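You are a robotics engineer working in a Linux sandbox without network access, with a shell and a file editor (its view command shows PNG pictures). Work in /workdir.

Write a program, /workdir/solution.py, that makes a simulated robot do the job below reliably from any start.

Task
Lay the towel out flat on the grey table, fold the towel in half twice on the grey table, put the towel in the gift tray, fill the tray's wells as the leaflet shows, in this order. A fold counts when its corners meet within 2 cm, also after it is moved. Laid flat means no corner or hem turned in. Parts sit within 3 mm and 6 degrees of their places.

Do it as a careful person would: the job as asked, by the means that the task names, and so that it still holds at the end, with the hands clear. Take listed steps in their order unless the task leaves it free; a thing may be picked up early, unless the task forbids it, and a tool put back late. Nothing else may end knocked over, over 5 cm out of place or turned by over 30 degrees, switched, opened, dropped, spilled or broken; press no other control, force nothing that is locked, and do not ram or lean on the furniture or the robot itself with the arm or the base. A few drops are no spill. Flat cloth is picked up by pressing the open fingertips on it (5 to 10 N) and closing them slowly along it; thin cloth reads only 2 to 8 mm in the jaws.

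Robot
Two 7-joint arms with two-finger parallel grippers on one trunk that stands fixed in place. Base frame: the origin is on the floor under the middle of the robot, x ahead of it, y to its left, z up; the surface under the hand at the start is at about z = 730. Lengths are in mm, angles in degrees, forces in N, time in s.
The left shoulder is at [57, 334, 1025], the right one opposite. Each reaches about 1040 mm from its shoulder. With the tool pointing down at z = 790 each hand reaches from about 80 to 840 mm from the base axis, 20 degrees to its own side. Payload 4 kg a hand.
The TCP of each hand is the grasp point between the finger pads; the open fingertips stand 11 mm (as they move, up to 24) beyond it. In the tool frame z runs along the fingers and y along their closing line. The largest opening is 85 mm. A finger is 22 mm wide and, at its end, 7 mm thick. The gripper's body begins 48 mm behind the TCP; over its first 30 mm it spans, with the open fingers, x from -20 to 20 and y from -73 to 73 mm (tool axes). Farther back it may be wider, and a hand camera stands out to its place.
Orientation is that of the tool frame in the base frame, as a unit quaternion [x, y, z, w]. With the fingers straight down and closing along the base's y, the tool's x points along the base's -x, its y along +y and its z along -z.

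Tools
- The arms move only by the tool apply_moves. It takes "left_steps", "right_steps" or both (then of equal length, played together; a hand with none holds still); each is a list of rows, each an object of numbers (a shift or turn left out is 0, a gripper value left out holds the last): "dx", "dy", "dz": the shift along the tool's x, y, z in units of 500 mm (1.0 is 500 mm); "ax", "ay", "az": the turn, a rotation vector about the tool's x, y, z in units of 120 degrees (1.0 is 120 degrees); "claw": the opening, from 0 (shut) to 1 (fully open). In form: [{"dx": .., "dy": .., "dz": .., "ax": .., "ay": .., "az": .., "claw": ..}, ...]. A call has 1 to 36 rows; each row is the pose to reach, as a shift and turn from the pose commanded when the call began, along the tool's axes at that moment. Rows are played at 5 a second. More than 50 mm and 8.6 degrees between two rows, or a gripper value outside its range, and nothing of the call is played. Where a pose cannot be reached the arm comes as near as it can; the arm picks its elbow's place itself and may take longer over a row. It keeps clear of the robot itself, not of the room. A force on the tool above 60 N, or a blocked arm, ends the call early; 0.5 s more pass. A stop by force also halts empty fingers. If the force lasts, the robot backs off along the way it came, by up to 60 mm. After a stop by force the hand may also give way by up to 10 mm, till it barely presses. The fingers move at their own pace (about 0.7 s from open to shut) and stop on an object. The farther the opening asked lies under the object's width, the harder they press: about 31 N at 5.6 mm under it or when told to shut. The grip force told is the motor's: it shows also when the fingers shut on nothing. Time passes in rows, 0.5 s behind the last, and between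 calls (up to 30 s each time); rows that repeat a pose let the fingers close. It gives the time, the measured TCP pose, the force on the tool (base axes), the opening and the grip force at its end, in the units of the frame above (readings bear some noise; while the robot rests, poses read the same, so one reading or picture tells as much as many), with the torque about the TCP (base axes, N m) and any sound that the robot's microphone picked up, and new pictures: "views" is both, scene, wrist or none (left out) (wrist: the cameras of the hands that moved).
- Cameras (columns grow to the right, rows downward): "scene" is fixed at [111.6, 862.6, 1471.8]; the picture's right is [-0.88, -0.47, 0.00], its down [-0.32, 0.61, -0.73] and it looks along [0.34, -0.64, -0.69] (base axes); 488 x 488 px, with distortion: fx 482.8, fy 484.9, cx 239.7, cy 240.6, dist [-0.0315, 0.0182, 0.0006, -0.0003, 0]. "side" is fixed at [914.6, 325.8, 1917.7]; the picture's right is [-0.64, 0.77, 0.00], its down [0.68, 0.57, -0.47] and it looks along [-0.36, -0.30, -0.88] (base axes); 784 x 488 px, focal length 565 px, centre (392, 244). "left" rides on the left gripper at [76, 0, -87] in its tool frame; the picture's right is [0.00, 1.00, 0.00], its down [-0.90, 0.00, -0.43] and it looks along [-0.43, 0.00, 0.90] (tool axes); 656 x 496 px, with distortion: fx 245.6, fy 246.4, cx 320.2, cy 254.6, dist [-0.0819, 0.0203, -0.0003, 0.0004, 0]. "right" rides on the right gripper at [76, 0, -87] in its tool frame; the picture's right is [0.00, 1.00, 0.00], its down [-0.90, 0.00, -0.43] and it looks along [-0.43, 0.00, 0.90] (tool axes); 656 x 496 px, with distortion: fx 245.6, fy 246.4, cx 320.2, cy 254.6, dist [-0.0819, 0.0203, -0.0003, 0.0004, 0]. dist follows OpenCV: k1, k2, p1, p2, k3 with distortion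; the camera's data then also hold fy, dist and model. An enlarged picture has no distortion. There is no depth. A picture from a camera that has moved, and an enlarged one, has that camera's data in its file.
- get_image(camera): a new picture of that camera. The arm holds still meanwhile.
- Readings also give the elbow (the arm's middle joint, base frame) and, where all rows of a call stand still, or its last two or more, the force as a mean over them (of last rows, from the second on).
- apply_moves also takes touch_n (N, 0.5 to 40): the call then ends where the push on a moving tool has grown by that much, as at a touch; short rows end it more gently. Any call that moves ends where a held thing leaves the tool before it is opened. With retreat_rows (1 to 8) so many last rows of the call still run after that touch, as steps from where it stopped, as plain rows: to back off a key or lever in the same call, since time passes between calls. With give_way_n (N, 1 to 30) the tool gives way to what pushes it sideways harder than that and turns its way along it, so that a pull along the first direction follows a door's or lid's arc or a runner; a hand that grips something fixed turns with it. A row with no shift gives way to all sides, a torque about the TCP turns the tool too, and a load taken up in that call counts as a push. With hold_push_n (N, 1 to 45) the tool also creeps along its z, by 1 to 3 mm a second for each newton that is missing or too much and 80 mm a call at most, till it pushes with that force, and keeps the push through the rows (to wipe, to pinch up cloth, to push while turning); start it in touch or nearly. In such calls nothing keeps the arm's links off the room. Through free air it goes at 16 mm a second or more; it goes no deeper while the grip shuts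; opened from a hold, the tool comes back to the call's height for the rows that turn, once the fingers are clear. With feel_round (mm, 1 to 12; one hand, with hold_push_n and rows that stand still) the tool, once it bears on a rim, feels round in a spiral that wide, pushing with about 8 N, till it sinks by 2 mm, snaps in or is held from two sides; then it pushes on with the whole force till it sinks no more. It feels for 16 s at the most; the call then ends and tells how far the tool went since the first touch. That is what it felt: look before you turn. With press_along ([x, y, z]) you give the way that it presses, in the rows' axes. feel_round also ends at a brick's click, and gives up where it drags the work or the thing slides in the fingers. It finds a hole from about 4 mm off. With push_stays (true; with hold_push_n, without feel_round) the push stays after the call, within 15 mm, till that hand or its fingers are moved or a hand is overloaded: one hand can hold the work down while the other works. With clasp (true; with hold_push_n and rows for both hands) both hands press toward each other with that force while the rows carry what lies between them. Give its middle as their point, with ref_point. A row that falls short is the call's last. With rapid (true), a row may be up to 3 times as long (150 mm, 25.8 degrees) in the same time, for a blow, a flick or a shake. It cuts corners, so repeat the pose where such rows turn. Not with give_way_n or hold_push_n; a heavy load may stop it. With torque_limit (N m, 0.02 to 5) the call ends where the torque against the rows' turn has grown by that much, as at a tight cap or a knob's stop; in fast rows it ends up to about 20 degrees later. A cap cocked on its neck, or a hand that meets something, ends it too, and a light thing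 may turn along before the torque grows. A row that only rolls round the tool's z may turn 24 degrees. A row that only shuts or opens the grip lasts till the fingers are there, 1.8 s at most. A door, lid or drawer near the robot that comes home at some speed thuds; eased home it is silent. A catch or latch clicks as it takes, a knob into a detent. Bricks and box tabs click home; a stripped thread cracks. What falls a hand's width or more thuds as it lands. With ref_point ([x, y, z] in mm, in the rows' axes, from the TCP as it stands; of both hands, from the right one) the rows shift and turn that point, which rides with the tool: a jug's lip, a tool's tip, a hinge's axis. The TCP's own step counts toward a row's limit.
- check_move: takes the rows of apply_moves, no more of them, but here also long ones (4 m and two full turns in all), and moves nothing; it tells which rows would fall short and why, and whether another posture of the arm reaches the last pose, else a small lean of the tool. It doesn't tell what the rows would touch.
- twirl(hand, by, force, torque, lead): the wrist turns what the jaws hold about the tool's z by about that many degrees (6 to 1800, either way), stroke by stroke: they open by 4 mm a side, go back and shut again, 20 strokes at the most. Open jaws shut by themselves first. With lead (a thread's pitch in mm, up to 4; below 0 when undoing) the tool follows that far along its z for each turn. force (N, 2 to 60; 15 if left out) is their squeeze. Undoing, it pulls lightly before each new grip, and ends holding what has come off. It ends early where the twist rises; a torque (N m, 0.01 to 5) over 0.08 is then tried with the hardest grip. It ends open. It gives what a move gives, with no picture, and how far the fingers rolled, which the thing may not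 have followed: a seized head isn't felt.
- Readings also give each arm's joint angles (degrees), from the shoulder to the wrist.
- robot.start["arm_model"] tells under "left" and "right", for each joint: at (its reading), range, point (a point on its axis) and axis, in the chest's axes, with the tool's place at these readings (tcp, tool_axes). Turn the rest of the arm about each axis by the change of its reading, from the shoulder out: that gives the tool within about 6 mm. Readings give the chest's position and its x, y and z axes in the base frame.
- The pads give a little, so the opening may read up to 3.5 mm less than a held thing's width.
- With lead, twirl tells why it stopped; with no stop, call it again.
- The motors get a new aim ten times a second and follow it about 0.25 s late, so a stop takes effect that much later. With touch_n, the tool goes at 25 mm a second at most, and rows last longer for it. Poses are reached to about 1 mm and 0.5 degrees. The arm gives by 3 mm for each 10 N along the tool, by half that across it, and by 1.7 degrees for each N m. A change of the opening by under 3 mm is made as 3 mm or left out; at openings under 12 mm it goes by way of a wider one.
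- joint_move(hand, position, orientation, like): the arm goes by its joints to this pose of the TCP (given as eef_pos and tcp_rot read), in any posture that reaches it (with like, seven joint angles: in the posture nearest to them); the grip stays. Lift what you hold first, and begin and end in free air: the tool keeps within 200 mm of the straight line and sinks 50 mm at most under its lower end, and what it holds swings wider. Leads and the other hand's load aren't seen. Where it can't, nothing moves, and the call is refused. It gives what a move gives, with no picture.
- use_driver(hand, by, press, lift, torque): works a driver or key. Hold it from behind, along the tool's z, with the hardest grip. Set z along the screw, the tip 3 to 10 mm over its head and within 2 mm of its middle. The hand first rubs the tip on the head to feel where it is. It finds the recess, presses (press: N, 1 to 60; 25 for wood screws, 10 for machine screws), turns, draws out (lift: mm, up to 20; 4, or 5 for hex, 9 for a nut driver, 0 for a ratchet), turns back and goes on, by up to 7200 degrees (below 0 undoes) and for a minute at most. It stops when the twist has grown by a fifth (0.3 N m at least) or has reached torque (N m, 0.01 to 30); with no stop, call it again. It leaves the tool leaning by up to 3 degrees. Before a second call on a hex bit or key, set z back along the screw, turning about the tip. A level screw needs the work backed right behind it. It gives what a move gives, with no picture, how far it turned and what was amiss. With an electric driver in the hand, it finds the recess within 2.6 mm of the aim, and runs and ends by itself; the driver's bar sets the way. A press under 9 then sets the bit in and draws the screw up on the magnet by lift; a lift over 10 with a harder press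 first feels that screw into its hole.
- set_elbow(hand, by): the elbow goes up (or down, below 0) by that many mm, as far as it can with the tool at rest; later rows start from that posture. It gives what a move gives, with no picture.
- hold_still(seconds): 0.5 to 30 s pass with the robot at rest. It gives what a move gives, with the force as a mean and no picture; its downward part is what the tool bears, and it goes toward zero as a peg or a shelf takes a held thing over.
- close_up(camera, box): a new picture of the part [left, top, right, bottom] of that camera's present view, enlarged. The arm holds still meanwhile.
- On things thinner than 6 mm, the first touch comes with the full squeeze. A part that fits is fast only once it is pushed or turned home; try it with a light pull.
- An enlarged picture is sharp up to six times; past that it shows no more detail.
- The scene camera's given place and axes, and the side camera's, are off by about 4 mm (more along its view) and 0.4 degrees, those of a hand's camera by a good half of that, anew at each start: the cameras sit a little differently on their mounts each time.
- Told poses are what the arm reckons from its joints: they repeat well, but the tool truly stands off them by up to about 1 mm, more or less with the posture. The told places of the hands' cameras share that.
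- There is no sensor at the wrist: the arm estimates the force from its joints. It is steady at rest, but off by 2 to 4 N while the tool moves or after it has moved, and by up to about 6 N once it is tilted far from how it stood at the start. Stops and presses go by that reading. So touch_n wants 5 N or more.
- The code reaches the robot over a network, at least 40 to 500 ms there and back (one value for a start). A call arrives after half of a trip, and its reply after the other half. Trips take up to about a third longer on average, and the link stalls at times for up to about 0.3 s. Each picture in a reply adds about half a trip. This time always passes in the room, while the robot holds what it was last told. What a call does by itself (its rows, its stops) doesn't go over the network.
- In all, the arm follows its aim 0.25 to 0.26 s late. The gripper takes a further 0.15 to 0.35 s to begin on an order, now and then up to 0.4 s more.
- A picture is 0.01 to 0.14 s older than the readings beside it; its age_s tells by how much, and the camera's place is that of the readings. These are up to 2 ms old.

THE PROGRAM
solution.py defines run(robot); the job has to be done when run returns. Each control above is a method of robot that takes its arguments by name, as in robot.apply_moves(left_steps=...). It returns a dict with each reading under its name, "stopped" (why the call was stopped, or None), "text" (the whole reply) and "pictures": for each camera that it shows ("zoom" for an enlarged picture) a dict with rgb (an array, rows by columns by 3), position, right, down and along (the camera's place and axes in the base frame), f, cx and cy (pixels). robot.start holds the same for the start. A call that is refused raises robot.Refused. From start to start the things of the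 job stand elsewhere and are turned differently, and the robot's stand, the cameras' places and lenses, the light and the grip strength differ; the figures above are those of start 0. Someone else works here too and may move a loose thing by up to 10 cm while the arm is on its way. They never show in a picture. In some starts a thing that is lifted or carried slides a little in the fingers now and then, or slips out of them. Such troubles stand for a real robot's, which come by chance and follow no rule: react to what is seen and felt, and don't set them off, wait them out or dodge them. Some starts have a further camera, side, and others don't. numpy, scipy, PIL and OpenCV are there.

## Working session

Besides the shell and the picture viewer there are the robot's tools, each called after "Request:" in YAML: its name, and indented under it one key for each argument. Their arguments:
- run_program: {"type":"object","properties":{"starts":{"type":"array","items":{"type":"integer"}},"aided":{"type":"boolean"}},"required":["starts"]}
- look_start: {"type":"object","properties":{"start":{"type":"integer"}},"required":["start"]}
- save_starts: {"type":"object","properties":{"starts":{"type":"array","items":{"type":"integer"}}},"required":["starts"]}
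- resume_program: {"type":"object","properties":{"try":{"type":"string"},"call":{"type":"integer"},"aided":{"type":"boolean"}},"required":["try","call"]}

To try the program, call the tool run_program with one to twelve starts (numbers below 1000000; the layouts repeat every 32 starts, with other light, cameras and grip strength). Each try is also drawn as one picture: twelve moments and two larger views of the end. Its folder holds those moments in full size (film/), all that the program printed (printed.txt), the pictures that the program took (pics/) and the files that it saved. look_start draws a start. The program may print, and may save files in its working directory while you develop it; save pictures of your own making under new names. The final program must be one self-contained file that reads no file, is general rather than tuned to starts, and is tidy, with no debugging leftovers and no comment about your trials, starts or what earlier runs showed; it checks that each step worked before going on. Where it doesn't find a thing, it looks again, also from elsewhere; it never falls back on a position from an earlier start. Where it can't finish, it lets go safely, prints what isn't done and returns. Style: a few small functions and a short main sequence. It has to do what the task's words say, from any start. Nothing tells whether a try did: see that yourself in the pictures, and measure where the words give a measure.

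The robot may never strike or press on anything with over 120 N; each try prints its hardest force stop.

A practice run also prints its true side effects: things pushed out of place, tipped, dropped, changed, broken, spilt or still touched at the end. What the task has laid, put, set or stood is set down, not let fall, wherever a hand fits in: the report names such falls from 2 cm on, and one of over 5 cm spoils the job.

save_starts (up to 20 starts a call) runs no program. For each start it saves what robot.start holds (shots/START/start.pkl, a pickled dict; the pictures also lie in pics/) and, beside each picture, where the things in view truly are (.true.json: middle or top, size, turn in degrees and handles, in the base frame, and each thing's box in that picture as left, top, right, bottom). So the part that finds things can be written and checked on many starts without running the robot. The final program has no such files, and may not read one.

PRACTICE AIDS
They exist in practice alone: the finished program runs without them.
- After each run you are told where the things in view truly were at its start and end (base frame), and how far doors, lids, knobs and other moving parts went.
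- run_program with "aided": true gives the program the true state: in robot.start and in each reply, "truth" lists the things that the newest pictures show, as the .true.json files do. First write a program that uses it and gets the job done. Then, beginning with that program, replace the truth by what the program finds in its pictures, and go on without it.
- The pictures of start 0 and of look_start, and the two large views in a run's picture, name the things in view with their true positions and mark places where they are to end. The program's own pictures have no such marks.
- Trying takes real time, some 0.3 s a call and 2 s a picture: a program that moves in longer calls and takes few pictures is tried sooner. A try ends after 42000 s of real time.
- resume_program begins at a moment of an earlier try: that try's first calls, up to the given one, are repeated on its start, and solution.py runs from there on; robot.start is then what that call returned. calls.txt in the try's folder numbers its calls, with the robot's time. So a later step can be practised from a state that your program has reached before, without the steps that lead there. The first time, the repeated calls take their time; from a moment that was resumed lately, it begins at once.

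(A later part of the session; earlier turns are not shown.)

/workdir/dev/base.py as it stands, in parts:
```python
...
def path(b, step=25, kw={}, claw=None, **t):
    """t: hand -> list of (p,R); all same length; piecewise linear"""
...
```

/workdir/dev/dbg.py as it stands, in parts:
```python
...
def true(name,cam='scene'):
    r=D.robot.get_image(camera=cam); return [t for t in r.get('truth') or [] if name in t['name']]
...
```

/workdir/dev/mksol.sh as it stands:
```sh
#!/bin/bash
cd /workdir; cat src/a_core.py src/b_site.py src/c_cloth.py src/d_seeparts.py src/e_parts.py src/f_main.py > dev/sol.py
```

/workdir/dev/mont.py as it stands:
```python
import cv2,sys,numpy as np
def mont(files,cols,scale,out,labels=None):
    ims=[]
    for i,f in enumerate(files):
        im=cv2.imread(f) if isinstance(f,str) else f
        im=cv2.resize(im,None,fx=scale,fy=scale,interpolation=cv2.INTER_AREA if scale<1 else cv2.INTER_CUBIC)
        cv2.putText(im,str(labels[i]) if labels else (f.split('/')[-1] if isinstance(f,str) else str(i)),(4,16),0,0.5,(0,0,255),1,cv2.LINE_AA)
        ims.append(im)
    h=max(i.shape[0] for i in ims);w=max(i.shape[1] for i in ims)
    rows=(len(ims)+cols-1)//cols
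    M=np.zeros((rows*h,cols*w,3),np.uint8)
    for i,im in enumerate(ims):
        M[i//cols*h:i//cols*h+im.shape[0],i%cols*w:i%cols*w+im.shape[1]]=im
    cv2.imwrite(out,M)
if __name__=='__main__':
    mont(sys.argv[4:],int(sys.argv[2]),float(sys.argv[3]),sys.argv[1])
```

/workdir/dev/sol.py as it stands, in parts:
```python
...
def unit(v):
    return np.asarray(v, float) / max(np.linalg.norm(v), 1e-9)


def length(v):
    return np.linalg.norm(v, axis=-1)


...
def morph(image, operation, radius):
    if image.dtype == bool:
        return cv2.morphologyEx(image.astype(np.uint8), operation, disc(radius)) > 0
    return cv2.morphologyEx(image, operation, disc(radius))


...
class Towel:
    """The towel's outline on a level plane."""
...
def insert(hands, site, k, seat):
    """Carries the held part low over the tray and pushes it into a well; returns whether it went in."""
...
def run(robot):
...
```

```bash
cd /workdir; cat src/b_site.py src/d_seeparts.py
```

```text
# ---------------------------------------------------------------- the table and the tray

TRAY = np.array([282, 286])
RIM, TRAY_FLOOR, WELL_FLOOR = TABLE + 30, TABLE + 5, TABLE + 10
SPOOLS = ("teal", "yellow", "cream")
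SIZE = {"cedar": (28, 28, 44), "soap": (54, 26, 45), **dict.fromkeys(("spool", *SPOOLS), (30, 30, 46))}
NAMES = (*SPOOLS, "cedar", "cedar", "soap")                          # the leaflet's order of filling
WELLS = tuple(zip(NAMES, (-112.5, -71.5, -30.5, 9.5, 48.5, 100.5)))  # their wells, along the row
WELL_ROW = -114              # the row, from the tray's middle
BED = np.array([0, 26])      # middle of the towel's compartment, from the tray's middle


class Site:
    """Where the tray and the free part of the table beside it are."""

    def __init__(self, hands):
        hands.untwist()
        self.find_tray(hands, (480, -300), (560, -80), (480, -520))
        self.far = self.tray[0] + TRAY[0] / 2 + 12
        hands.travel({"left": in_reach("left", pose((self.tray[0], self.right + 450), TABLE + 375, 180))})
        plan = Plan(hands.picture("left"), (self.far - 430, self.right + 30), (self.far, self.right + 850), TABLE, .5)
        self.near = first_edge(plan, 0, -1, self.far - 300, slice(0, 250))
        self.left = first_edge(plan, 1, 1, self.right + 600, slice(70, None))
        self.middle = np.array([(self.near + self.far) / 2, np.clip(self.right + 245, -160, 340)])

    def find_tray(self, hands, *places):
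        for x, y in places:
            hands.travel({"right": in_reach("right", pose((x, y), TABLE + 375, -180)),
                          "left": in_reach("left", pose((440, y + 620), TABLE + 375, 180))}, TABLE + 280, claw=85)
            match, self.tray = tray_in(hands.picture("right"), (120, -980), (900, 330))
            D.match = match
            if match > 1:
                self.right = max(self.in_tray(TRAY / 2)[1], self.in_tray(TRAY / (-2, 2))[1])
                return
        raise Failed("the gift tray was not found")

    def measure_tray(self, hands, filled):
        """Finds the tray anew and fixes its place by the wells that are still empty."""
        self.find_tray(hands, *(self.tray[:2] + (20, y) for y in (0, -120, 120)))
        row = self.in_tray((0, WELL_ROW))
        cam = hands.look("right", row - (150, 60), row + (150, 60), 300, RIM)
        self.tray, D.contrast = fit_wells(cam, self.tray, range(filled, len(WELLS)))

    def relay(self):
        """The place beside the tray where the hands pass parts to each other."""
        return np.array([self.middle[0], np.clip(80, self.right + 90, self.right + 450)])

    def from_tray(self, xy):
        return (xy - self.tray[:2]) @ turning(self.tray[2])

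    def well(self, k):
        return self.in_tray((WELLS[k][1], WELL_ROW))

    def in_tray(self, xy):
        """A place given from the tray's middle along its sides."""
        return self.tray[:2] + turning(self.tray[2]) @ xy


def well_rim(k):
    """Points on a well's rim, from the tray's middle, with their outward normals."""
    name, x = WELLS[k]
    half = np.array(SIZE[name][:2]) / 2 + .5
    if name in SPOOLS:
        normals = heading(np.arange(0, 360, 9)).T
        return (x, WELL_ROW) + half * normals, normals
    sides = [(n, t) for n in (X, Y, -X, -Y) for t in np.linspace(-.8, .8, 10)]
    return np.array([(x, WELL_ROW) + half * (n + t * across(n)) for n, t in sides]), np.array([n for n, _ in sides])


def tray_in(cam, low, high):
    """Rough middle and turn of the tray within a rectangle, with the match: a wooden square with a row of holes."""
    plan = Plan(cam, low, high, RIM, .5)
    bright, red, blue = tints(plan.rgb)
    wood, best = np.clip(red - blue, 0, .35) * plan.seen, (0, None)
    for turn in range(-24, 25, 3):
        x, y = np.meshgrid(np.arange(-170, 171, 2), np.arange(-170, 171, 2))
        x, y = np.moveaxis(np.dstack([x, y]) @ turning(turn), -1, 0)
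        square = (abs(x) < TRAY[0] / 2) & (abs(y) < TRAY[1] / 2)
        strip = (abs(x) < TRAY[0] / 2 - 4) & (abs(y - WELL_ROW) < 24)
        holes = sum(length(np.dstack([(x - at) / SIZE[name][0], (y - WELL_ROW) / SIZE[name][1]])) < .55
                    for name, at in WELLS)
        match = cv2.matchTemplate(wood, square.astype(np.float32), cv2.TM_CCOEFF_NORMED)
        pattern = (strip * (holes[strip].mean() - holes)).astype(np.float32)
        match += np.clip(cv2.matchTemplate(bright, pattern, cv2.TM_CCORR) / (pattern ** 2).sum(), 0, .3) * 2
        _, score, _, at = cv2.minMaxLoc(match)
        if score > best[0]:
            best = score, np.array([*(plan.places(at)[0] + 170), turn])
    return best


def fit_wells(cam, tray, which):
    """The tray's middle and turn that lay these empty wells' rims on a picture's edges, and how clear they are."""
    rims, normals = map(np.vstack, zip(*map(well_rim, which)))
    middle, bright = rims.mean(0), tints(cam["rgb"], np.ones(cam["rgb"].shape[:2], bool))[0]

    def contrast(v, gap):
        ring = [v[:2] + (rims - middle + side * normals) * (1 + v[3] / 100) @ turning(v[2]).T for side in (gap, -gap)]
        outer, inner = (shades(cam, bright, xy, RIM) for xy in ring)
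        return np.tanh(6 * (outer - inner)).mean() - .002 * (v[2] - tray[2]) ** 2 - .002 * v[3] ** 2

    v = np.array([*(tray[:2] + turning(tray[2]) @ middle), tray[2], 0])
    v = max((v + (x, y, 0, 0) for x, y in itertools.product(range(-16, 17, 2), repeat=2)), key=lambda u: contrast(u, 2.5))
    for gap in (2.5, 1.2, .6):
        v = maximise(lambda u: contrast(u, gap), v, gap / 2)
    turn = v[2] if len(which) > 1 else tray[2]
    return np.array([*(v[:2] - turning(turn) @ middle), turn]), contrast(v, 1.5)


def first_edge(plan, axis, way, start, band):
    """Where the table ends: the first long straight edge met when going from a start along an axis."""
    maps = tints(plan.rgb)
    steps = np.gradient(maps[:, band] if axis == 0 else maps[:, :, band], axis=2 - axis)
    strength = abs(np.median(steps, axis=1 + axis)).sum(0)
    places = plan.xy[0, :, 0] if axis == 0 else plan.xy[:, 0, 1]
    strength[(places - start) * way < 0] = 0
    peaks = (strength > .35 * strength.max()) & (strength == ndimage.maximum_filter1d(strength, 7))
    return way * min(way * places[peaks])

# ---------------------------------------------------------------- seeing the parts

THREAD = {"teal": (-.4, 0), "yellow": (.1, -.7), "cream": (0, -.15)}      # tints of red and blue


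class Part:
    """A spool, block or soap bar: its middle, the bearing of its first side, and its sides with the upright one last.

    The first side of a part that lies is the one that should be upright.
    """

    def __init__(self, kind, xy, turn, size, threads=(), doubt=0.):
        self.kind, self.name, self.xy, self.turn, self.size = kind, kind, xy, turn, size
        self.threads, self.doubt = list(threads), doubt

    @property
    def stands(self):
        return self.size[2] == SIZE[self.kind][2]


def onto(cam, points, z):
    """Where points appear on a level plane."""
    rays = points - cam["position"]
    return cam["position"][:2] + rays[:, :2] * (z - cam["position"][2]) / rays[:, 2:]


def fit_block(plan, patch, kind, fallen):
    """The block whose outline best covers a patch; it stands unless it may have fallen."""
    ways = heading(np.arange(0, 360, 7.5))
    ring = plan.places(outline(patch))
    extent, fits = (ring @ ways).max(0), []
    wide, deep, high = SIZE[kind]
    for size in {SIZE[kind], (high, wide, deep), (high, deep, wide)} if kind in fallen else [SIZE[kind]]:
        box = np.array(list(itertools.product((-.5, .5), (-.5, .5), (0, 1)))) * size

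        def misfit(v):
            corners = np.column_stack([v[:2] + box[:, :2] @ turning(v[2]).T, TABLE + box[:, 2]])
            return np.append((onto(plan.cam, corners, plan.z) @ ways).max(0) + v[3] - extent, 2 * v[3])

        turn = min(range(0, 180, 6), key=lambda a: abs(misfit(np.array([*ring.mean(0), a, 0]))).sum())
        fit = optimize.least_squares(misfit, [*ring.mean(0), turn, 0], loss="soft_l1", f_scale=.5)
        fits.append(Part(kind, fit.x[:2], fit.x[2], size, doubt=abs(fit.fun).mean() + .2 * (size != SIZE[kind])))
    return min(fits, key=lambda part: part.doubt)


def blocks_in(cam, low, high, fallen):
    """Cedar blocks and soap bars: patches of their colour, with or without the faces that the light has paled."""
    plan = Plan(cam, low, high, TABLE + 22, 1.5)
    bright, red, blue = tints(plan.rgb)
    glare = morph(bright, cv2.MORPH_TOPHAT, 30) > .2
    colours = {"cedar": ((red > .15) & (blue < 0) & (-blue < 1.3 * red), (red > .1) & (blue < 0) & (-blue < 2 * red),
                         red - blue > .17),
               "soap": ((blue > .12) & (red > .04), (blue > .12) & (red > .04), red + 2 * blue > .18)}
    for kind, (pure, typical, pale) in colours.items():
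        for mask, bridge in ((pure, 2), (pure | pale, 2), (pure | pale, 7), (pure | pale | glare, 2)):
            for patch in blobs(morph(morph(mask, cv2.MORPH_CLOSE, bridge), cv2.MORPH_OPEN, 2), 1000):
                if typical[patch].mean() > .2 and patch.sum() < 12000 and plan.shows_whole(patch):
                    yield fit_block(plan, patch, kind, fallen)


def thread_of(plan, xy):
    """The colour of a standing spool's thread, if the camera sees past its flange."""
    facing = bearing(plan.cam["position"][:2] - xy)
    points = np.array([[*(xy + 12 * heading(facing + a)), TABLE + z] for a in (-30, 0, 30) for z in range(8, 36, 3)])
    places = onto(plan.cam, points, plan.z)
    places = places[length(places - xy) > 18]
    return [[np.median(plan.at(image, places)) for image in tints(plan.rgb)[1:]]] if len(places) > 5 else []


def spools_in(cam, low, high):
    """Standing spools, known by the dark bore in their bright flange."""
    plan = Plan(cam, low, high, TABLE + SIZE["spool"][2], 2)
    bright, red, blue = tints(plan.rgb)
    smooth = cv2.GaussianBlur(bright, (0, 0), 1.5)
    ring = cv2.circle(np.zeros((49, 49), np.uint8), (24, 24), 19, 1, 9)
    flange = cv2.erode(np.where(plan.seen, smooth, -1), ring, borderValue=-1)
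    depth = (flange - smooth) * (flange > -.25) * (cv2.dilate(abs(red), ring) < .2) * (cv2.dilate(blue, ring) < .15)
    for row, column in np.argwhere((depth > .28) & (depth == cv2.dilate(depth, disc(24)))):
        around = np.s_[max(row - 14, 0):row + 15, max(column - 14, 0):column + 15]
        weight = np.clip(flange[row, column] - depth[row, column] / 2 - smooth[around], 0, depth[row, column] / 4)
        xy = np.average(plan.xy[around].reshape(-1, 2), axis=0, weights=weight.ravel())
        unevenness = cv2.dilate(smooth, ring)[row, column] - flange[row, column]
        yield Part("spool", xy, 0, SIZE["spool"], thread_of(plan, xy), 4 * unevenness / depth[row, column])


def lying_spools_in(cam, low, high, name, others):
    """The spool of this colour if it lies: thread with an edge on either side, between two pale flanges."""
    plan = Plan(cam, low, high, TABLE + 20)
    maps = bright, red, blue = tints(plan.rgb)
    thread = {"teal": red < -.12, "yellow": blue < -.7, "cream": (abs(red) < .2) & (abs(blue + .22) < .25)}[name]
    thread &= np.all([plan.seen] + [length(plan.xy - part.xy) > 22 for part in others], axis=0)
    slopes, pale = np.stack(np.gradient(maps, axis=(2, 1)), -1), bright + np.minimum(blue, 0)
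    grid, matches = np.dstack(np.meshgrid(np.arange(-30, 31), np.arange(-30, 31))), []

    def mean(image, turn, middle, half):
        box = (abs(grid @ turning(turn) - middle) < half).all(-1)
        return cv2.filter2D(image.astype(np.float32), -1, box / box.sum())

    for turn in range(0, 180, 6):
        on, off = (np.tanh(12 * np.linalg.norm(slopes @ way, axis=0)) for way in turning(turn).T)
        sides, ends = (morph(np.maximum(edge, 0), cv2.MORPH_DILATE, 2) for edge in (off - on, on - off))
        match = mean(thread, turn, (0, 0), (16, 10))
        for s in (1, -1):
            flange = mean(pale, turn, (21 * s, 0), (1.5, 11)) - mean(pale, turn, (13 * s, 0), (3, 10))
            match *= mean(sides, turn, (0, 13 * s), (16, 1)) * mean(ends, turn, (23 * s, 0), (1, 12))
            match *= np.clip(.5 + 2 * flange, 0, 1)
        matches.append((match.max(), turn, plan.xy.reshape(-1, 2)[match.argmax()]))
    match, turn, xy = max(matches, key=lambda found: found[0])
    D.spool = match
    if match > .1:
        yield Part("spool", xy, turn, SIZE["spool"][::-1], [THREAD[name]], 2.5 - 2 * match)


def merged(parts):
    """The best of the sightings at each place, with all the thread colours seen there."""
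    kept = []
    for part in sorted((p for p in parts if p.doubt < 2.5), key=lambda p: p.doubt):
        twin = next((p for p in kept if length(p.xy - part.xy) < 22), None)
        if twin:
            twin.threads += part.threads
        else:
            kept.append(part)
    return kept


def parts_in(cam, low, high, fallen):
    """The parts that a picture shows in a rectangle, the surest first; only those named as fallen may lie."""
    parts = merged([*spools_in(cam, low, high), *blocks_in(cam, low, high, fallen)])
    return merged(parts + [p for name in SPOOLS if name in fallen for p in lying_spools_in(cam, low, high, name, parts)])


def named(parts, wanted):
    """No more of the surest parts than are wanted; the spools get the names that suit their threads best."""
    names = [name for name in wanted if name in SPOOLS]
    spools = [p for p in parts if p.kind == "spool"][:len(names)]
    known = [p for p in spools if p.threads]
    order = min(itertools.permutations(names, len(known)),
                key=lambda order: sum(length(np.mean(p.threads, 0) - THREAD[n]) ** 2 for p, n in zip(known, order)))
    for part, name in zip(known, order):
        part.name = name
    return spools + sum(([p for p in parts if p.kind == kind][:wanted.count(kind)] for kind in ("cedar", "soap")), [])
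```

```bash
cd /workdir; cat src/e_parts.py; ls runs | tail -5; ls runs/139_start82 | head -30; python3 dev/lf.py 139
```

```text
# ---------------------------------------------------------------- handling the parts

HOLD = 17                    # how much of a part's top the fingers take for a well


def is_loose(site, part):
    """Whether a part is on the free table, not in the tray, on the leaflet or past an edge."""
    x, y = part.xy
    return x > site.near and site.right < y < site.left and (x < site.far or y > site.right + 340)


def survey(hands, site, wanted, fallen=()):
    """The loose parts on the table, looked for from more places till the wanted ones are there."""
    seen = []
    for y in site.right + np.array([470, 160, 340]):
        for x in site.near + np.array([160, 440]):
            low, high = np.array([x - 185, y - 200]), np.array([x + 185, min(site.left + 15, y + 260)])
            cam = hands.look("left" if y > -150 else "right", low, high, 400)
            seen = merged(seen + [part for part in parts_in(cam, low, high, fallen) if is_loose(site, part)])
        parts = named(seen, wanted)
        if sorted(part.name for part in parts) == sorted(wanted) and max(part.doubt for part in parts) < 1.5:
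            break
    return parts


def grip_pose(hand, part, others):
    """The grip from above that keeps the fingers farthest from other parts."""
    easy = easy_yaw(hand, part.xy)
    if part.kind == "spool" and part.stands:
        yaws = easy + np.arange(-90, 90, 15)
    else:
        turns = (0, 90) if part.size[0] == part.size[1] else (90 * (part.size[0] < part.size[1]),)
        yaws = [nearest(part.turn + turn, easy, 180) for turn in turns]

    def placed(yaw):
        return in_reach(hand, pose(part.xy, TABLE + max(7, part.size[2] - 28), yaw), heading(yaw))

    def merit(yaw):
        fingers = [part.xy + side * 28 * heading(yaw + 90) for side in (1, -1)]
        room = min([60] + [length(other.xy - f) - max(other.size[:2]) / 2 for other in others for f in fingers])
        return min(room, 30) - abs(yaw - easy) / 20 - length(placed(yaw)[4:]) / 2

    return placed(max(yaws, key=merit))


def look_again(hands, hand, part, above):
    """Looks at a part from a pose above it and follows it if it has moved; returns whether it is there."""
    other_views = [pose((0, 0), 60, 0), pose((0, 0), 20, 40)]
    view = 0
    for _ in range(6):
        hands.travel({hand: above(part) + view}, claw=85)
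        low, high = part.xy - 70, part.xy + 70
        seen = parts_in(hands.zoom(hand, low, high, TABLE + 25), low, high, () if part.stands else [part.name])
        seen = min((p for p in seen if p.kind == part.kind), key=lambda p: length(p.xy - part.xy), default=None)
        if seen is None or length(seen.xy - part.xy) > 30:
            if not other_views:
                return False
            view = other_views.pop()
            continue
        moved = length(seen.xy - part.xy)
        part.xy, part.turn, part.size = seen.xy, seen.turn, seen.size
        if moved < 12:
            return True
    return False


def grasp(hands, hand, goal, width):
    """Comes down over a part and grips it; returns whether the fingers hold something that wide."""
    hands.move({hand: [shifted(goal, z=55), shifted(goal, z=36)]}, claw=width + 22)
    if not hands.move({hand: goal}, step=12):
        hands.grip([hand], width - 8)
        if abs(hands.width(hand) - width + 1) < 4:
            return True
    let_go(hands, [hand], width + 22)
    return False


def clearance(part, others, goal):
    """How high a part has to be lifted on its straight way to a place."""
    way = np.linspace(part.xy, goal, 40)
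    return 55 if any(length(way - other.xy).min() < 42 + max(other.size[:2]) / 1.5 for other in others) else 10


def carry(hands, hand, part, others, xy, turn=None):
    """Stands a part somewhere else on the table."""
    if not look_again(hands, hand, part, lambda p: shifted(grip_pose(hand, p, others), z=90)):
        return False
    grip, width = grip_pose(hand, part, others), min(part.size[:2])
    if not grasp(hands, hand, grip, width):
        return False
    yaw = grip[3] + bearing(xy - SHOULDER[hand][:2]) - bearing(part.xy - SHOULDER[hand][:2])
    if turn is not None and not (part.kind == "spool" and part.stands):
        yaw = nearest(grip[3] + turn - part.turn, easy_yaw(hand, xy), 180)
    goal, up = pose(xy, grip[2], yaw, turning(yaw - grip[3]) @ grip[4:]), clearance(part, others, xy)
    stopped = hands.move({hand: [shifted(grip, z=10), shifted(grip, z=up), shifted(goal, z=up), shifted(goal, z=6),
                                 shifted(goal, z=.5)]}, step=30, wait=1)
    let_go(hands, [hand], width + 20)
    part.xy, part.turn = xy, part.turn + yaw - grip[3]
    return not stopped


def stand_up(hands, part):
    """Grips a part that lies along y with the left hand leaning far over, and swings it upright."""
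    if not look_again(hands, "left", part, lambda p: in_reach("left", pose(p.xy, TABLE + 120, 90))) or part.stands:
        return
    yaw, width = nearest(part.turn, 90, 180), part.size[1]
    if abs(yaw - 90) > 35:
        return
    grip = pose(part.xy - 5 * heading(yaw), TABLE + part.size[2] / 2, yaw, -58 * heading(yaw))
    upright = pose(part.xy, TABLE + SIZE[part.kind][2] / 2 - 6, yaw, 32 * heading(yaw))
    hands.travel({"left": shifted(grip, z=70)})
    if grasp(hands, "left", grip, width):
        if not hands.move({"left": [shifted(grip, z=22), shifted(upright, z=14)]}, wait=1):
            hands.move({"left": shifted(upright, z=-8)}, step=2, touch_n=5)
        hands.grip(["left"], width + 24)
        hands.lift(["left"], 90, step=25)


def in_the_way(site, xy):
    return xy[1] < site.right + 560 and xy[0] < site.far + 70


def stand_aside(hands, site, part, parts):
    """Carries a part to the roomiest place nearby that the towel does not need."""
    others = [p for p in parts if p is not part]
    places = map(np.array, itertools.product(np.arange(site.near + 50, site.near + 560, 15),
                                             np.arange(site.right + 380, site.left - 45, 15)))
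    places = [xy for xy in places if not in_the_way(site, xy - 20) and 290 < length(xy - SHOULDER["left"][:2]) < 700]
    xy = max(places, key=lambda xy: min([80] + [length(xy - p.xy) for p in others]) - length(xy - part.xy) / 30)
    return carry(hands, "left", part, others, xy)


def clear_room(hands, site):
    """Stands the parts aside that are where the towel is to lie."""
    parts, fallen = survey(hands, site, NAMES), set()
    for _ in range(12):
        part = next((p for p in parts if in_the_way(site, p.xy)), None)
        if part is None:
            return
        if not stand_aside(hands, site, part, parts):
            fallen.add(part.name)
            parts = survey(hands, site, NAMES, fallen)
    raise Failed("no room could be made for the towel")


# ---------------------------------------------------------------- filling the wells

def well_in_view(hands, site, k):
    """Where the right hand's camera sees a well, and how clearly."""
    xy = site.well(k)
    cam = hands.zoom("right", xy - 45, xy + 45, RIM)
    tray, contrast = fit_wells(cam, site.tray, [k])
    return xy + tray[:2] - site.tray[:2], contrast


def measure_well(hands, site, k):
    """Fixes the tray's place by a well, seen from straight above with the hand turned both ways."""
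    views = []
    for yaw in (-90, -270):
        hands.travel({"right": in_reach("right", pose(site.well(k), RIM + 75, yaw))}, claw=85)
        views.append(well_in_view(hands, site, k))
    (first, second), contrasts = zip(*views)
    site.tray[:2] += (first + second) / 2 - site.well(k)
    return min(contrasts) > .3 and length(first - second) < 12


def take_centred(hands, part, lean):
    """Grips a part's top with the right hand, first crosswise so that it stands in the middle of the fingers."""
    if not (look_again(hands, "right", part, lambda p: in_reach("right", pose(p.xy, TABLE + 120, -180))) and part.stands):
        return False
    turn = 0 if part.kind == "spool" else part.turn + 90 * (part.size[0] < part.size[1])
    yaw, height = nearest(turn, -180, 180 if part.kind == "soap" else 90), TABLE + part.size[2] - HOLD
    if not grasp(hands, "right", pose(part.xy, height, yaw + 90), max(part.size[:2])):
        return False
    hands.grip(["right"], 85)
    hands.move({"right": pose(part.xy, height, yaw, lean)})
    hands.grip(["right"], min(part.size[:2]) - 8)
    return abs(hands.width("right") - min(part.size[:2]) + 1) < 4


def insert(hands, site, k, seat):
    """Carries the held part low over the tray and pushes it into a well; returns whether it went in."""
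    start, over, width = hands.aim["right"], shifted(seat, z=RIM - WELL_FLOOR), hands.width("right")
    edge = pose((start[0], min(start[1], site.right + 45)), start[2] + 8, *seat[3:4], seat[4:])
    beside = shifted(over, turning(site.tray[2]) @ (-15, 55), 8)
    if hands.move({"right": [shifted(start, z=8), edge, shifted(edge, z=30), beside]}, step=25):
        return False
    if length(well_in_view(hands, site, k)[0] - seat[:2]) > 7:
        return False
    if hands.move({"right": [shifted(over, (0, 45), 8), shifted(over, z=8), shifted(over, z=4)]}, step=15, wait=1):
        return False
    hands.move({"right": shifted(seat, z=-3)}, step=3, touch_n=5)
    for tries_left in (2, 1, 0):
        if abs(hands.width("right") - width) > 3:
            return False
        if hands.measured("right", -180)[2] < seat[2] + 7:
            return True
        if tries_left:
            hands.move({"right": hands.aim["right"]}, wait=1, hold_push_n=8, feel_round=3)
    return False


def put_back(hands, site, part):
    """Stands a part that the right hand still holds where it was taken."""
    if hands.width("right") > min(part.size[:2]) - 5:
        here, home = hands.aim["right"], pose(part.xy, TABLE + part.size[2] - HOLD, hands.aim["right"][3], hands.aim["right"][4:])
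        hands.move({"right": [shifted(here, z=home[2] + 62 - here[2]), shifted(home, z=62), shifted(home, z=12)]}, step=30)
        hands.move({"right": shifted(home, z=-1)}, step=4, touch_n=5)
    let_go(hands, ["right"], min(part.size[:2]) + 20)


def fallen_in_tray(hands, site, k):
    """The part meant for a well if it has fallen into or onto the tray, seen last from right above it."""
    part, middle, kind = None, site.tray[:2], "spool" if NAMES[k] in SPOOLS else NAMES[k]
    for height in (400, 330):
        low, high = middle - 200, middle + 200
        parts = [p for p in parts_in(hands.look("right", low, high, height), low, high, [NAMES[k]])
                 if p.kind == kind and (abs(site.from_tray(p.xy)) < TRAY / 2 + 10).all()
                 and all(length(p.xy - site.well(j)) > 18 for j in range(k))]
        if not parts:
            break
        part, middle = parts[0], parts[0].xy
    return part


def fish_out(hands, site, part):
    """Takes a part out of the tray, with the fingers clear of the walls, and sets it down at the relay."""
    inside = site.from_tray(part.xy)
    on_strip, round_top = inside[1] < WELL_ROW + 25, part.kind == "spool" and part.stands

    def merit(way):
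        fingers = inside + np.outer((1, -1), (way[1] / 2 + 16) * heading(way[0] + 90 - site.tray[2]))
        room = abs(fingers[:, 1] - WELL_ROW).min() - 25 if on_strip else ((135, 111) - abs(fingers - BED)).min() - 5
        return min(room, 0) - way[1] / 9

    turn = site.tray[2] if round_top else part.turn
    yaw, width = max((turn, part.size[1]), (turn + 90, part.size[0]), key=merit)
    yaw = nearest(yaw, easy_yaw("right", part.xy), 180)
    grip = in_reach("right", pose(part.xy, RIM + 5 if on_strip else TRAY_FLOOR + 14, yaw), heading(yaw))
    hands.travel({"right": shifted(grip, z=55), **hands.out_of_way("right", site.relay()[1])}, claw=width + 20)
    hands.move({"right": grip}, step=5, touch_n=6)
    hands.grip(["right"], 18)
    if hands.width("right") > 22:
        high, down = RIM + 60 - grip[2], pose(site.relay(), grip[2], yaw, grip[4:])
        if not hands.move({"right": [shifted(grip, z=high), shifted(down, z=high), shifted(down, z=10)]}, step=25):
            hands.move({"right": shifted(down, z=TABLE + 2 - grip[2])}, step=3, touch_n=5)
    let_go(hands, ["right"], width + 20)


def to_relay(hands, site, name, parts):
    """Brings a part of this name to the relay, upright; returns it, or None where the table needs a new look."""
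    relay = site.relay()
    part = min((p for p in parts if p.name == name), key=lambda p: length(p.xy - relay), default=None)
    crowding = [p for p in parts if p is not part and length(p.xy - relay) < 85]
    if part is None or not all(stand_aside(hands, site, p, parts) for p in crowding):
        return None
    turn = site.tray[2] if part.stands else 90
    if length(part.xy - relay) > 25 or not part.stands and abs(nearest(turn - part.turn, 0, 180)) > 25:
        hand = "left" if length(part.xy - SHOULDER["left"][:2]) < 700 or part.xy[1] > 0 else "right"
        if not carry(hands, hand, part, [p for p in parts if p is not part], relay, turn):
            return None
    return part if part.stands else stand_up(hands, part)


def fill_well(hands, site, k, part):
    if not measure_well(hands, site, k):
        return False
    yaw = site.tray[2] - 180
    seat = in_reach("right", pose(site.well(k), WELL_FLOOR + part.size[2] - HOLD, yaw), heading(yaw))
    if take_centred(hands, part, seat[4:]) and insert(hands, site, k, seat):
        let_go(hands, ["right"], min(part.size) + 10)
        return True
    put_back(hands, site, part)
    return False


def fill_wells(hands, site):
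    parts = survey(hands, site, NAMES)
    for k, name in enumerate(NAMES):
        for _ in range(10):
            part = to_relay(hands, site, name, parts)
            if part and fill_well(hands, site, k, part):
                parts.remove(part)
                break
            if part:
                site.measure_tray(hands, k)
            fallen = fallen_in_tray(hands, site, k)
            if fallen:
                fish_out(hands, site, fallen)
            parts = survey(hands, site, NAMES[k:], [name])
        else:
            raise Failed(f"well {k + 1} ({name}) and those after it are still empty")


139_start82
139_start99
140_start74
141_start82
142_start82
calls.txt
film
film.png
log.txt
pics
printed.txt
pulls.txt
s01_parts.pkl
s02_parts.pkl
s03_parts.pkl
s04_parts.pkl
s05_parts.pkl
s06_parts.pkl
s07_parts.pkl
s08_parts.pkl
s09_parts.pkl
s10_parts.pkl
s11_parts.pkl
s12_parts.pkl
s13_parts.pkl
s14_parts.pkl
s15_parts.pkl
s16_parts.pkl
s17_parts.pkl
s18_parts.pkl
s19_parts.pkl
s20_parts.pkl
s21_parts.pkl
s22_parts.pkl
s23_parts.pkl
66 
  6 passes FLAT[294,418,299,421]1.00 w3/3 | #160 -2,-7 3,5 2/1 6/6 | #173 -7,0 3,1 2/0 2/1 w8/4 
    25/20=21 24/20=20 10/8=14 2/4=8 (4,0,9 -2,-1,6 1,2,2 3,1,1) ok #220; w7/10 26/22=28 18/18=22 13/14=20 (2,8,19 0,8,15 5,-6,15 -1,11,7) ok #257; tray END 609s/1534
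68 
  3 passes FLAT[297,409,290,419]1.00 w3/3 | #110 -7,-2 3,-3 4/4 2/2 w4/4 
    23/24=21 17/18=18 14/16=17 12/14=14 5/12=7 (3,2,6 0,4,4 0,0,3 5,0,1) ok #164; w8/8 10/11=9 (-3,3,11 -1,0,9 -3,-3,8 1,-3,6) ok #188; tray END 381s/1047
70 sh 16 passes END 681s/1753
72 grasp failed left [285.7, 84.5, 746.0, 9 STOP STOP 
  13 passes FLAT[297,410,292,410]0.98 w3/3 | #282 3,2 -2,-2 0/2 5/5 | #295 2,-5 -3,0 0/3 0/0 w4/4 
    16/54=18 (9,7,17 0,-3,12 4,-3,3 7,0,1) NO #322; w9/8 15/20=17 8/8=12 (-8,-1,19 -12,-6,14 -9,-6,9 -7,-4,7) ok #353; tray END 786s/2173
74 
  3 passes FLAT[293,410,296,415]1.00 w3/3 | #129 -1,0 0,-5 4/4 0/3 w5/11 
    14/14=12 10/12=9 11/12=9 (-8,5,7 -9,-3,3 -8,-1,2) ok #169; w7/6 32/36=26 7/50=12 (10,3,15 11,3,10 3,0,7 2,7,6) NO #199; tray END 402s/1032
76 sm 
  2 passes FLAT[296,408,295,416]0.99 w3/3 | #100 0,2 2,-2 0/0 1/2 w10/5 
    33/26=32 32/26=30 20/19=23 18/21=17 18/24=23 (-1,10,21 0,9,2 -1,18,1 1,-1,1) NO #154; w13/7 34/30=33 24/24=28 21/24=28 20/24=26 6/17=16 (5,1,20 12,-4,13 1,6,8 9,-5,6) NO #206; tray END 418s/1052
79 
  4 passes FLAT[292,406,293,411]0.99 w3/3 | #138 0,-9 -1,4 11/8 0/0 | #151 0,-5 -1,4 6/6 0/1 | #164 0,-5 -1,4 7/7 0/0 | #177 -3,-1 -5,-1 2/4 0/1 w6/4 
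    28/22=28 25/19=26 15/14=19 10/10=17 (-7,0,17 -8,-7,12 -6,-7,4 -1,-5,1) ok #224; w9/8 20/16=19 15/12=17 14/12=18 (4,7,24 0,0,16 2,1,10 4,3,6) ok #261; tray END 551s/1274
80 
  4 passes FLAT[293,401,294,414]0.99 w2/2 | #131 0,-12 4,12 END 318s/835
82 grasp failed left [344.3, 162.5, 748.0,  STOP 
  4 passes FLAT[292,408,294,411]0.99 w3/3 | #195 1,2 -3,0 2/2 2/3 w4/11 
    15/11=18 12/10=16 11/10=14 (-8,0,14 -10,-8,11 -5,-6,2 -4,-7,2) ok #235; w7/7 31/26=33 18/16=22 21/19=24 16/16=22 8/14=18 (1,2,22 -1,1,13 10,-4,8 2,5,7) ok #287; tray END 624s/1404
99 STOP 
  SHORT l [690, 243, 733, 270, 0, 0] at [693, 248, 745, 270] r [690, -23, 733, -90, 0, 0] at [690, -24, 732, -90] est axes: [[1.0, 0.0, 0.0], [0.0, 1.0, 0.0], [0.0, 0.0, 1.
   
  SHORT l [693, 248, 815, 270, 0, 0] at [690, 244, 802, 270] r [690, -24, 802, -90, 0, 0] at [691, -24, 802, -90] s: [[1.0, 0.0, -0.0001], [0.0, 1.0, 0.0], [0.0001, 0.0, 1.
   
  4 passes FLAT[290,402,289,411]0.99 w7/3 
  SHORT r [454, 138, 930, -185, 0, 0] at [454, 138, 898, -185] he arm can: row 3 (row 3: the arm would meet the other arm; short by 33.0 mm and 0.0 degrees) right joints al
   END 317s/800
107 grasp failed left [301.5, 595.0, 748.0,  
  3 passes FLAT[291,405,290,411]0.99 
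  SHORT l [544, 378, 771, 181, 0, 0] at [544, 378, 770, 180] r [281, 376, 773, -179, 16, 0] at [281, 376, 804, -179] arm can: row 15 (row 15: the arm would meet the other a
   
  SHORT l [544, 378, 726, 181, 0, 0] at [544, 378, 762, 181] r [281, 376, 728, -179, 16, 0] at [282, 376, 750, -179] he arm can: row 1 (row 1: the arm would meet the other 
   w48/48 END 246s/574
115 
  3 passes FLAT[299,408,302,422]0.99 w2/2 | #112 -5,2 1,-8 7/6 0/3 w3/6 
    16/16=16 16/16=15 15/15=16 10/12=13 (10,2,15 3,6,9 5,-5,5 10,-3,4) ok #159; w6/9 22/18=16 19/18=18 42/15=17 10/54=17 (9,5,13 18,10,11 8,-4,10 12,-4,8) NO #204; tray END 407s/1146
```

```bash
cd /workdir; ls runs/13[59]_start*/leaflet.jpg | wc -l; python3 dev/mont.py m.jpg 4 0.55 $(ls runs/139_start*/leaflet.jpg | head -12); ls runs/139_start74 | grep -v parts | tr '\n' ' '; sed -n 1,12p runs/139_start74/calls.txt | cut -c1-200; ls runs/139_start74/pics | head -8; ls runs/139_start74/pics | wc -l
```

```text
0
calls.txt film film.png log.txt pics printed.txt pulls.txt s11_towel.jpg s11_towel.pkl s12_towel.jpg s12_towel.pkl s13_towel.jpg s13_towel.pkl s14_towel.jpg s14_towel.pkl s15_towel.jpg s15_towel.pkl s16_towel.pkl s17_towel.pkl s18_towel.pkl s19_towel.pkl s20_short.pkl s20_short.png s21_short.pkl s21_short.png s22_towel.jpg s22_towel.pkl s23_short.pkl s23_short.png s24_short.pkl s24_short.png s25_short.pkl s25_short.png s26_towel.jpg s26_towel.pkl s27_towel.jpg s27_towel.pkl s28_short.pkl s28_short.png s29_short.pkl s29_short.png solution.py 1 5.6 s apply_moves
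2 5.8 s get_image
3 7.8 s apply_moves
4 8.0 s get_image
5 9.7 s apply_moves
6 9.9 s close_up
7 13.1 s apply_moves
8 13.3 s close_up
9 17.1 s apply_moves
10 17.3 s close_up
11 20.2 s apply_moves
12 20.4 s close_up
000_left.json
000_left.png
000_right.json
000_right.png
000_scene.json
000_scene.png
000_side.json
000_side.png
86ls: cannot access 'runs/13[59]_start*/leaflet.jpg': No such file or directory
ls: cannot access 'runs/139_start*/leaflet.jpg': No such file or directory
Traceback (most recent call last):
  File "/workdir/dev/mont.py", line 16, in <module>
    mont(sys.argv[4:],int(sys.argv[2]),float(sys.argv[3]),sys.argv[1])
    ~~~~^^^^^^^^^^^^^^^^^^^^^^^^^^^^^^^^^^^^^^^^^^^^^^^^^^^^^^^^^^^^^^
  File "/workdir/dev/mont.py", line 9, in mont
    h=max(i.shape[0] for i in ims);w=max(i.shape[1] for i in ims)
ValueError: max() iterable argument is empty
```

View /workdir/m.jpg

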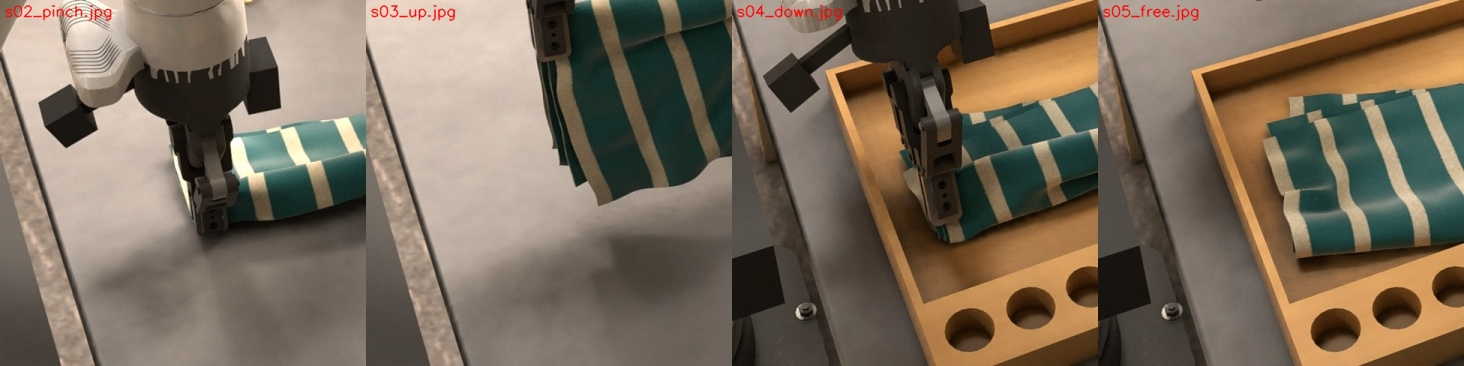

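```bash
cd /workdir; ls shots | tr '\n' ' '; ls shots/3 shots/3/pics; python3 - <<'E'
import json,glob
f=sorted(glob.glob('shots/3/pics/*.true.json'))
for x in f[:4]:
    t=json.load(open(x)); t=t if isinstance(t,list) else t.get('things',t)
    print(x,[(a['name'],a.get('box')) for a in t] if isinstance(t,list) else t.keys())
E
find runs -name leaflet.jpg | wc -l
```

```text
0 1 10 11 12 13 14 15 16 17 18 19 2 20 21 22 23 24 25 26 27 28 29 3 30 31 4 5 6 7 8 9 shots/3:
pics
start.pkl

shots/3/pics:
000_left.json
000_left.png
000_left.true.json
000_right.json
000_right.png
000_right.true.json
000_scene.json
000_scene.png
000_scene.true.json
000_side.json
000_side.png
000_side.true.json
shots/3/pics/000_left.true.json [('towel', [132, 271, 259, 352]), ('grey table', None), ('gift tray', None), ('cedar block', [400, 241, 429, 269]), ('cedar block', [332, 195, 361, 229]), ('soap bar', [423, 272, 454, 309]), ('teal mending spool', [373, 161, 404, 189]), ('yellow mending spool', [372, 278, 396, 307]), ('cream mending spool', [319, 347, 334, 376]), ('gift tray', [-16, 175, 119, 332]), ('gift tray leaflet', [-32, 340, 213, 525])]
shots/3/pics/000_right.true.json [('towel', [367, 239, 513, 322]), ('grey table', None), ('gift tray', None), ('cedar block', [651, 215, 658, 226]), ('cedar block', [612, 161, 658, 191]), ('soap bar', None), ('teal mending spool', None), ('yellow mending spool', [608, 246, 657, 274]), ('cream mending spool', [526, 320, 560, 349]), ('gift tray', [116, 128, 338, 312]), ('gift tray leaflet', [144, 319, 415, 514])]
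shots/3/pics/000_scene.true.json [('towel', [172, 218, 241, 287]), ('grey table', None), ('gift tray', None), ('cedar block', [266, 361, 282, 383]), ('cedar block', [286, 316, 304, 339]), ('soap bar', [232, 386, 258, 407]), ('teal mending spool', [314, 334, 329, 356]), ('yellow mending spool', [235, 348, 248, 369]), ('cream mending spool', [161, 320, 175, 341]), ('gift tray', [184, 129, 287, 207]), ('gift tray leaflet', [83, 77, 174, 251])]
shots/3/pics/000_side.true.json [('towel', [294, 234, 383, 293]), ('grey table', None), ('gift tray', None), ('cedar block', [219, 213, 235, 234]), ('cedar block', [209, 232, 227, 254]), ('soap bar', [232, 202, 256, 224]), ('teal mending spool', [181, 229, 196, 251]), ('yellow mending spool', [252, 212, 265, 233]), ('cream mending spool', [327, 210, 339, 230]), ('gift tray', [285, 281, 507, 409]), ('gift tray leaflet', [397, 144, 621, 338])]
0
```

```bash
cd /workdir; python3 - <<'E'
import json,glob,cv2,numpy as np,sys
sys.path.insert(0,'dev')
import subprocess; subprocess.run(['dev/mksol.sh'])
import sol
ims=[]
for s in range(32):
    best=None
    for cam in ('right','left','side'):
        try:
            T=json.load(open(f'shots/{s}/pics/000_{cam}.true.json')); C=json.load(open(f'shots/{s}/pics/000_{cam}.json'))
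        except Exception as e: continue
        T=T if isinstance(T,list) else T.get('things',T)
        t=[a for a in T if 'leaflet' in a['name'] and a.get('box')]
        if not t: continue
        t=t[0]; im=cv2.imread(f'shots/{s}/pics/000_{cam}.png'); b=np.array(t['box']); H,W=im.shape[:2]
        c=np.clip(b,0,[W,H,W,H]); area=(c[2]-c[0])*(c[3]-c[1]); frac=area/((b[2]-b[0])*(b[3]-b[1]))
        sc=area*frac**2
        if best is None or sc>best[0]: best=(sc,im[c[1]:c[3],c[0]:c[2]],cam)
    if best is not None: ims.append((best[0],s,best[1],best[2]))
if s==31: print({k:v for k,v in t.items()})
ims.sort(key=lambda a:-a[0]); out=[]
for sc,s,im,cam in ims[:12]:
    im=cv2.resize(im,(380,300),interpolation=cv2.INTER_CUBIC); cv2.putText(im,f'{s} {cam}',(5,20),0,.6,(0,0,255),2); out.append(im)
cv2.imwrite('m.jpg',np.vstack([np.hstack(out[i:i+4]) for i in (0,4,8)]))
E
```

```text
{'name': 'gift tray leaflet', 'centre': [772.0, -296.0, 863.0], 'size': [420.0, 193.0, 265.0], 'yaw': -83.0, 'tilt': 0, 'foot_top_z': [730.0, 995.0], 'box': [438, 238, 558, 417]}
```

View /workdir/m.jpg

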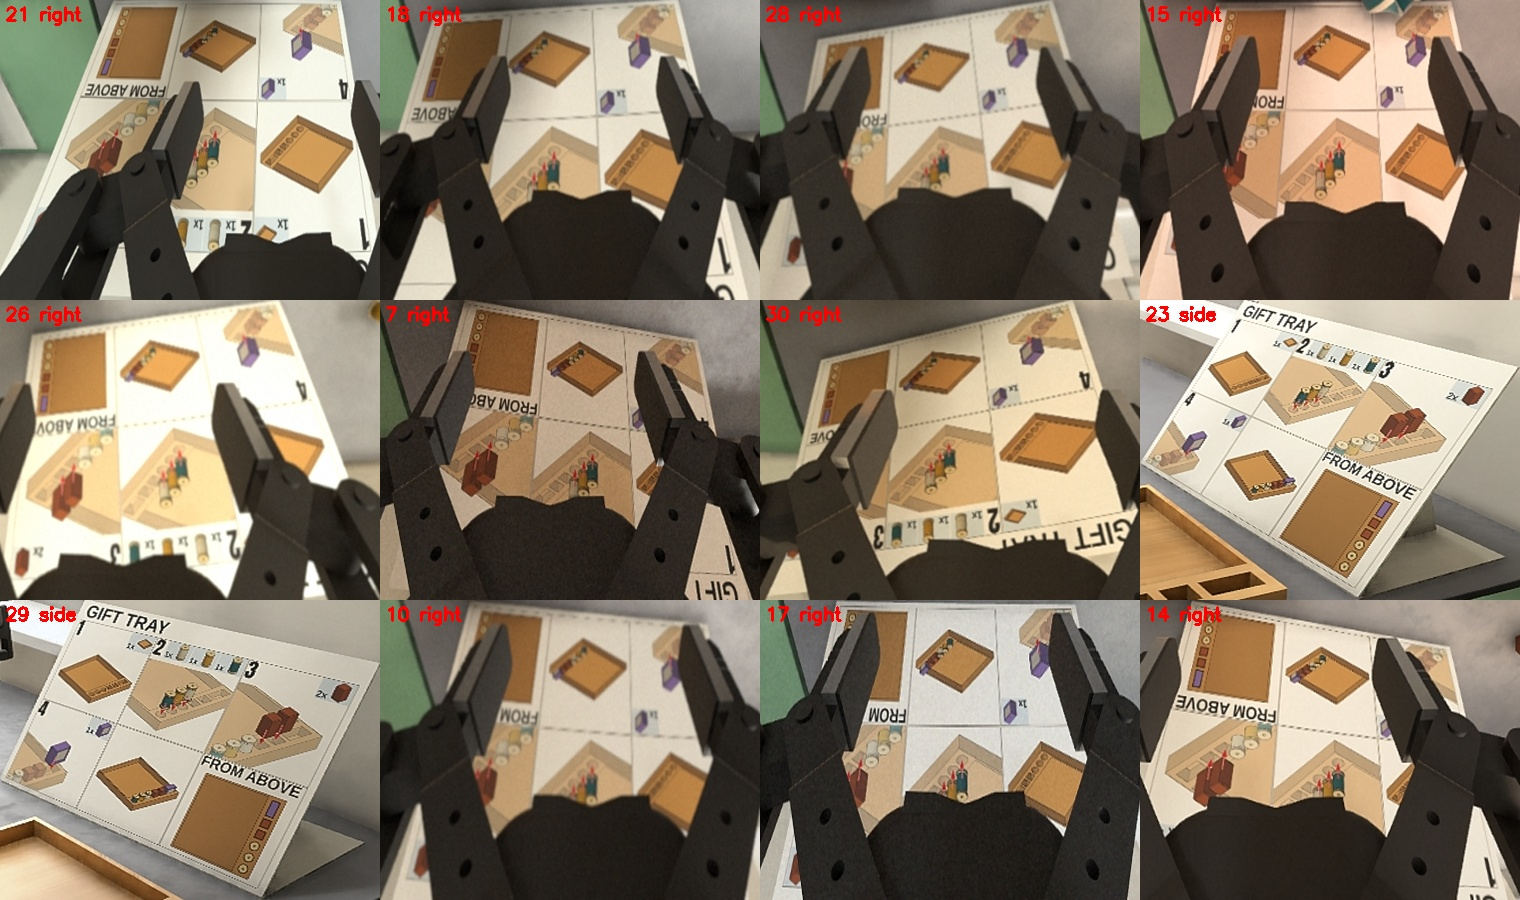

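```bash
cd /workdir; cat > dev/coh.py <<'E'
import glob,pickle,sys,numpy as np,cv2
sys.path.insert(0,'dev'); import sol
from sol import *
def even_grain(t):
    box=t.box(); u=unit(box[1]-box[0]+box[2]-box[3])
    inner=morph(t.body,cv2.MORPH_ERODE,8)
    real,imag,total=(im[inner] for im in t.grain)
    c=((real-1j*imag)*(u@(1,1j))**2).real
    return c.sum()/total.sum(), total[c<0].sum()/total.sum(), (c<-.001).sum()
for f in sorted(glob.glob('runs/13[59]_start*/s*_towel.pkl')+glob.glob('runs/14*/s*_towel.pkl')):
    d=pickle.load(open(f,'rb')); t=Towel(d['cam'],*d['args'])
    if t.mask is None: continue
    tr=[a for a in d['truth'] or [] if a['name']=='towel']
    if not tr: continue
    c=np.array(tr[0]['own_corners']); m=max(length(a-b) for a in c for b in c)
    b=t.box(); s=length(b[0]-b[[1,3]])
    if not(160<s[0]<235 and 120<s[1]<180): continue
    print(f[5:-10],'T' if len(d['args'])>2 else '-',s.round(),'%.2f %.3f %d'%even_grain(t),'true %d'%m)
E
python3 dev/coh.py
```

```text
135_start64/s26 - [213. 153.] 0.92 0.008 56 true 19
135_start64/s28 - [213. 153.] 0.92 0.007 53 true 19
135_start64/s29 T [216. 150.] 0.82 0.029 333 true 31
135_start65/s34 - [198. 151.] 0.95 0.000 0 true 21
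135_start65/s36 - [198. 151.] 0.95 0.000 0 true 21
135_start65/s37 T [199. 148.] 0.88 0.020 158 true 31
135_start67/s25 - [215. 160.] 0.77 0.097 1267 true 19
135_start67/s27 - [214. 161.] 0.77 0.094 1283 true 19
135_start69/s35 - [214. 152.] 0.95 0.000 0 true 20
135_start69/s36 - [214. 152.] 0.95 0.000 0 true 20
135_start69/s37 T [212. 145.] 0.92 0.004 59 true 17
135_start71/s26 - [217. 150.] 0.90 0.007 43 true 25
135_start71/s28 - [217. 150.] 0.90 0.007 44 true 25
135_start71/s29 T [207. 144.] 0.85 0.012 81 true 26
135_start73/s30 - [197. 154.] 0.98 0.000 15 true 19
135_start73/s32 - [197. 154.] 0.99 0.000 14 true 19
135_start73/s33 T [196. 145.] 0.92 0.004 19 true 18
135_start75/s33 - [200. 154.] 0.92 0.007 73 true 22
135_start75/s35 - [201. 154.] 0.93 0.001 0 true 22
135_start78/s25 - [210. 151.] 0.96 0.001 11 true 15
135_start78/s27 - [211. 150.] 0.96 0.001 4 true 15
135_start78/s28 T [210. 144.] 0.94 0.002 18 true 13
135_start81/s30 - [204. 155.] 0.99 0.000 0 true 11
135_start81/s32 - [202. 155.] 0.98 0.000 0 true 11
135_start81/s33 T [204. 143.] 0.94 0.003 9 true 11
135_start83/s33 - [214. 153.] 0.94 0.002 3 true 13
135_start83/s35 - [214. 153.] 0.94 0.003 10 true 13
135_start87/s37 - [217. 154.] 0.90 0.000 0 true 31
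135_start87/s39 - [218. 153.] 0.90 0.000 0 true 31
135_start87/s40 T [210. 149.] 0.88 0.003 27 true 47
139_start115/s17 - [212. 150.] 0.89 0.018 188 true 16
139_start115/s22 - [210. 152.] 0.90 0.022 252 true 13
139_start115/s23 T [208. 142.] 0.87 0.035 455 true 16
139_start66/s26 - [210. 152.] 0.93 0.004 70 true 21
139_start66/s31 - [209. 150.] 0.98 0.000 0 true 8
139_start66/s32 T [206. 151.] 0.80 0.052 616 true 28
139_start68/s16 - [211. 150.] 0.90 0.002 5 true 21
139_start68/s22 - [208. 152.] 0.94 0.001 0 true 7
139_start68/s23 T [202. 144.] 0.96 0.001 4 true 9
139_start72/s39 - [209. 150.] 0.89 0.020 195 true 18
139_start72/s41 - [209. 149.] 0.89 0.022 197 true 18
139_start72/s42 T [205. 146.] 0.91 0.013 159 true 17
139_start74/s22 - [208. 149.] 0.49 0.247 3677 true 166
139_start74/s26 - [207. 149.] 0.50 0.243 3388 true 163
139_start74/s27 T [210. 151.] 0.79 0.012 86 true 26
139_start76/s17 - [206. 153.] 0.91 0.000 0 true 32
139_start76/s23 - [201. 155.] 0.95 0.000 0 true 23
139_start76/s24 T [202. 153.] 0.85 0.020 149 true 33
139_start79/s36 - [204. 150.] 0.94 0.001 0 true 28
139_start79/s41 - [205. 150.] 0.95 0.000 0 true 17
139_start79/s42 T [201. 141.] 0.91 0.010 134 true 19
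139_start82/s38 - [208. 150.] 0.97 0.000 0 true 18
139_start82/s42 - [207. 150.] 0.98 0.000 0 true 14
139_start82/s43 T [205. 146.] 0.90 0.018 102 true 33
140_start74/s01 - [207. 149.] 0.51 0.235 3272 true 163
141_start82/s01 - [207. 150.] 0.98 0.000 0 true 14
142_start82/s01 - [206. 150.] 0.98 0.000 0 true 14
```

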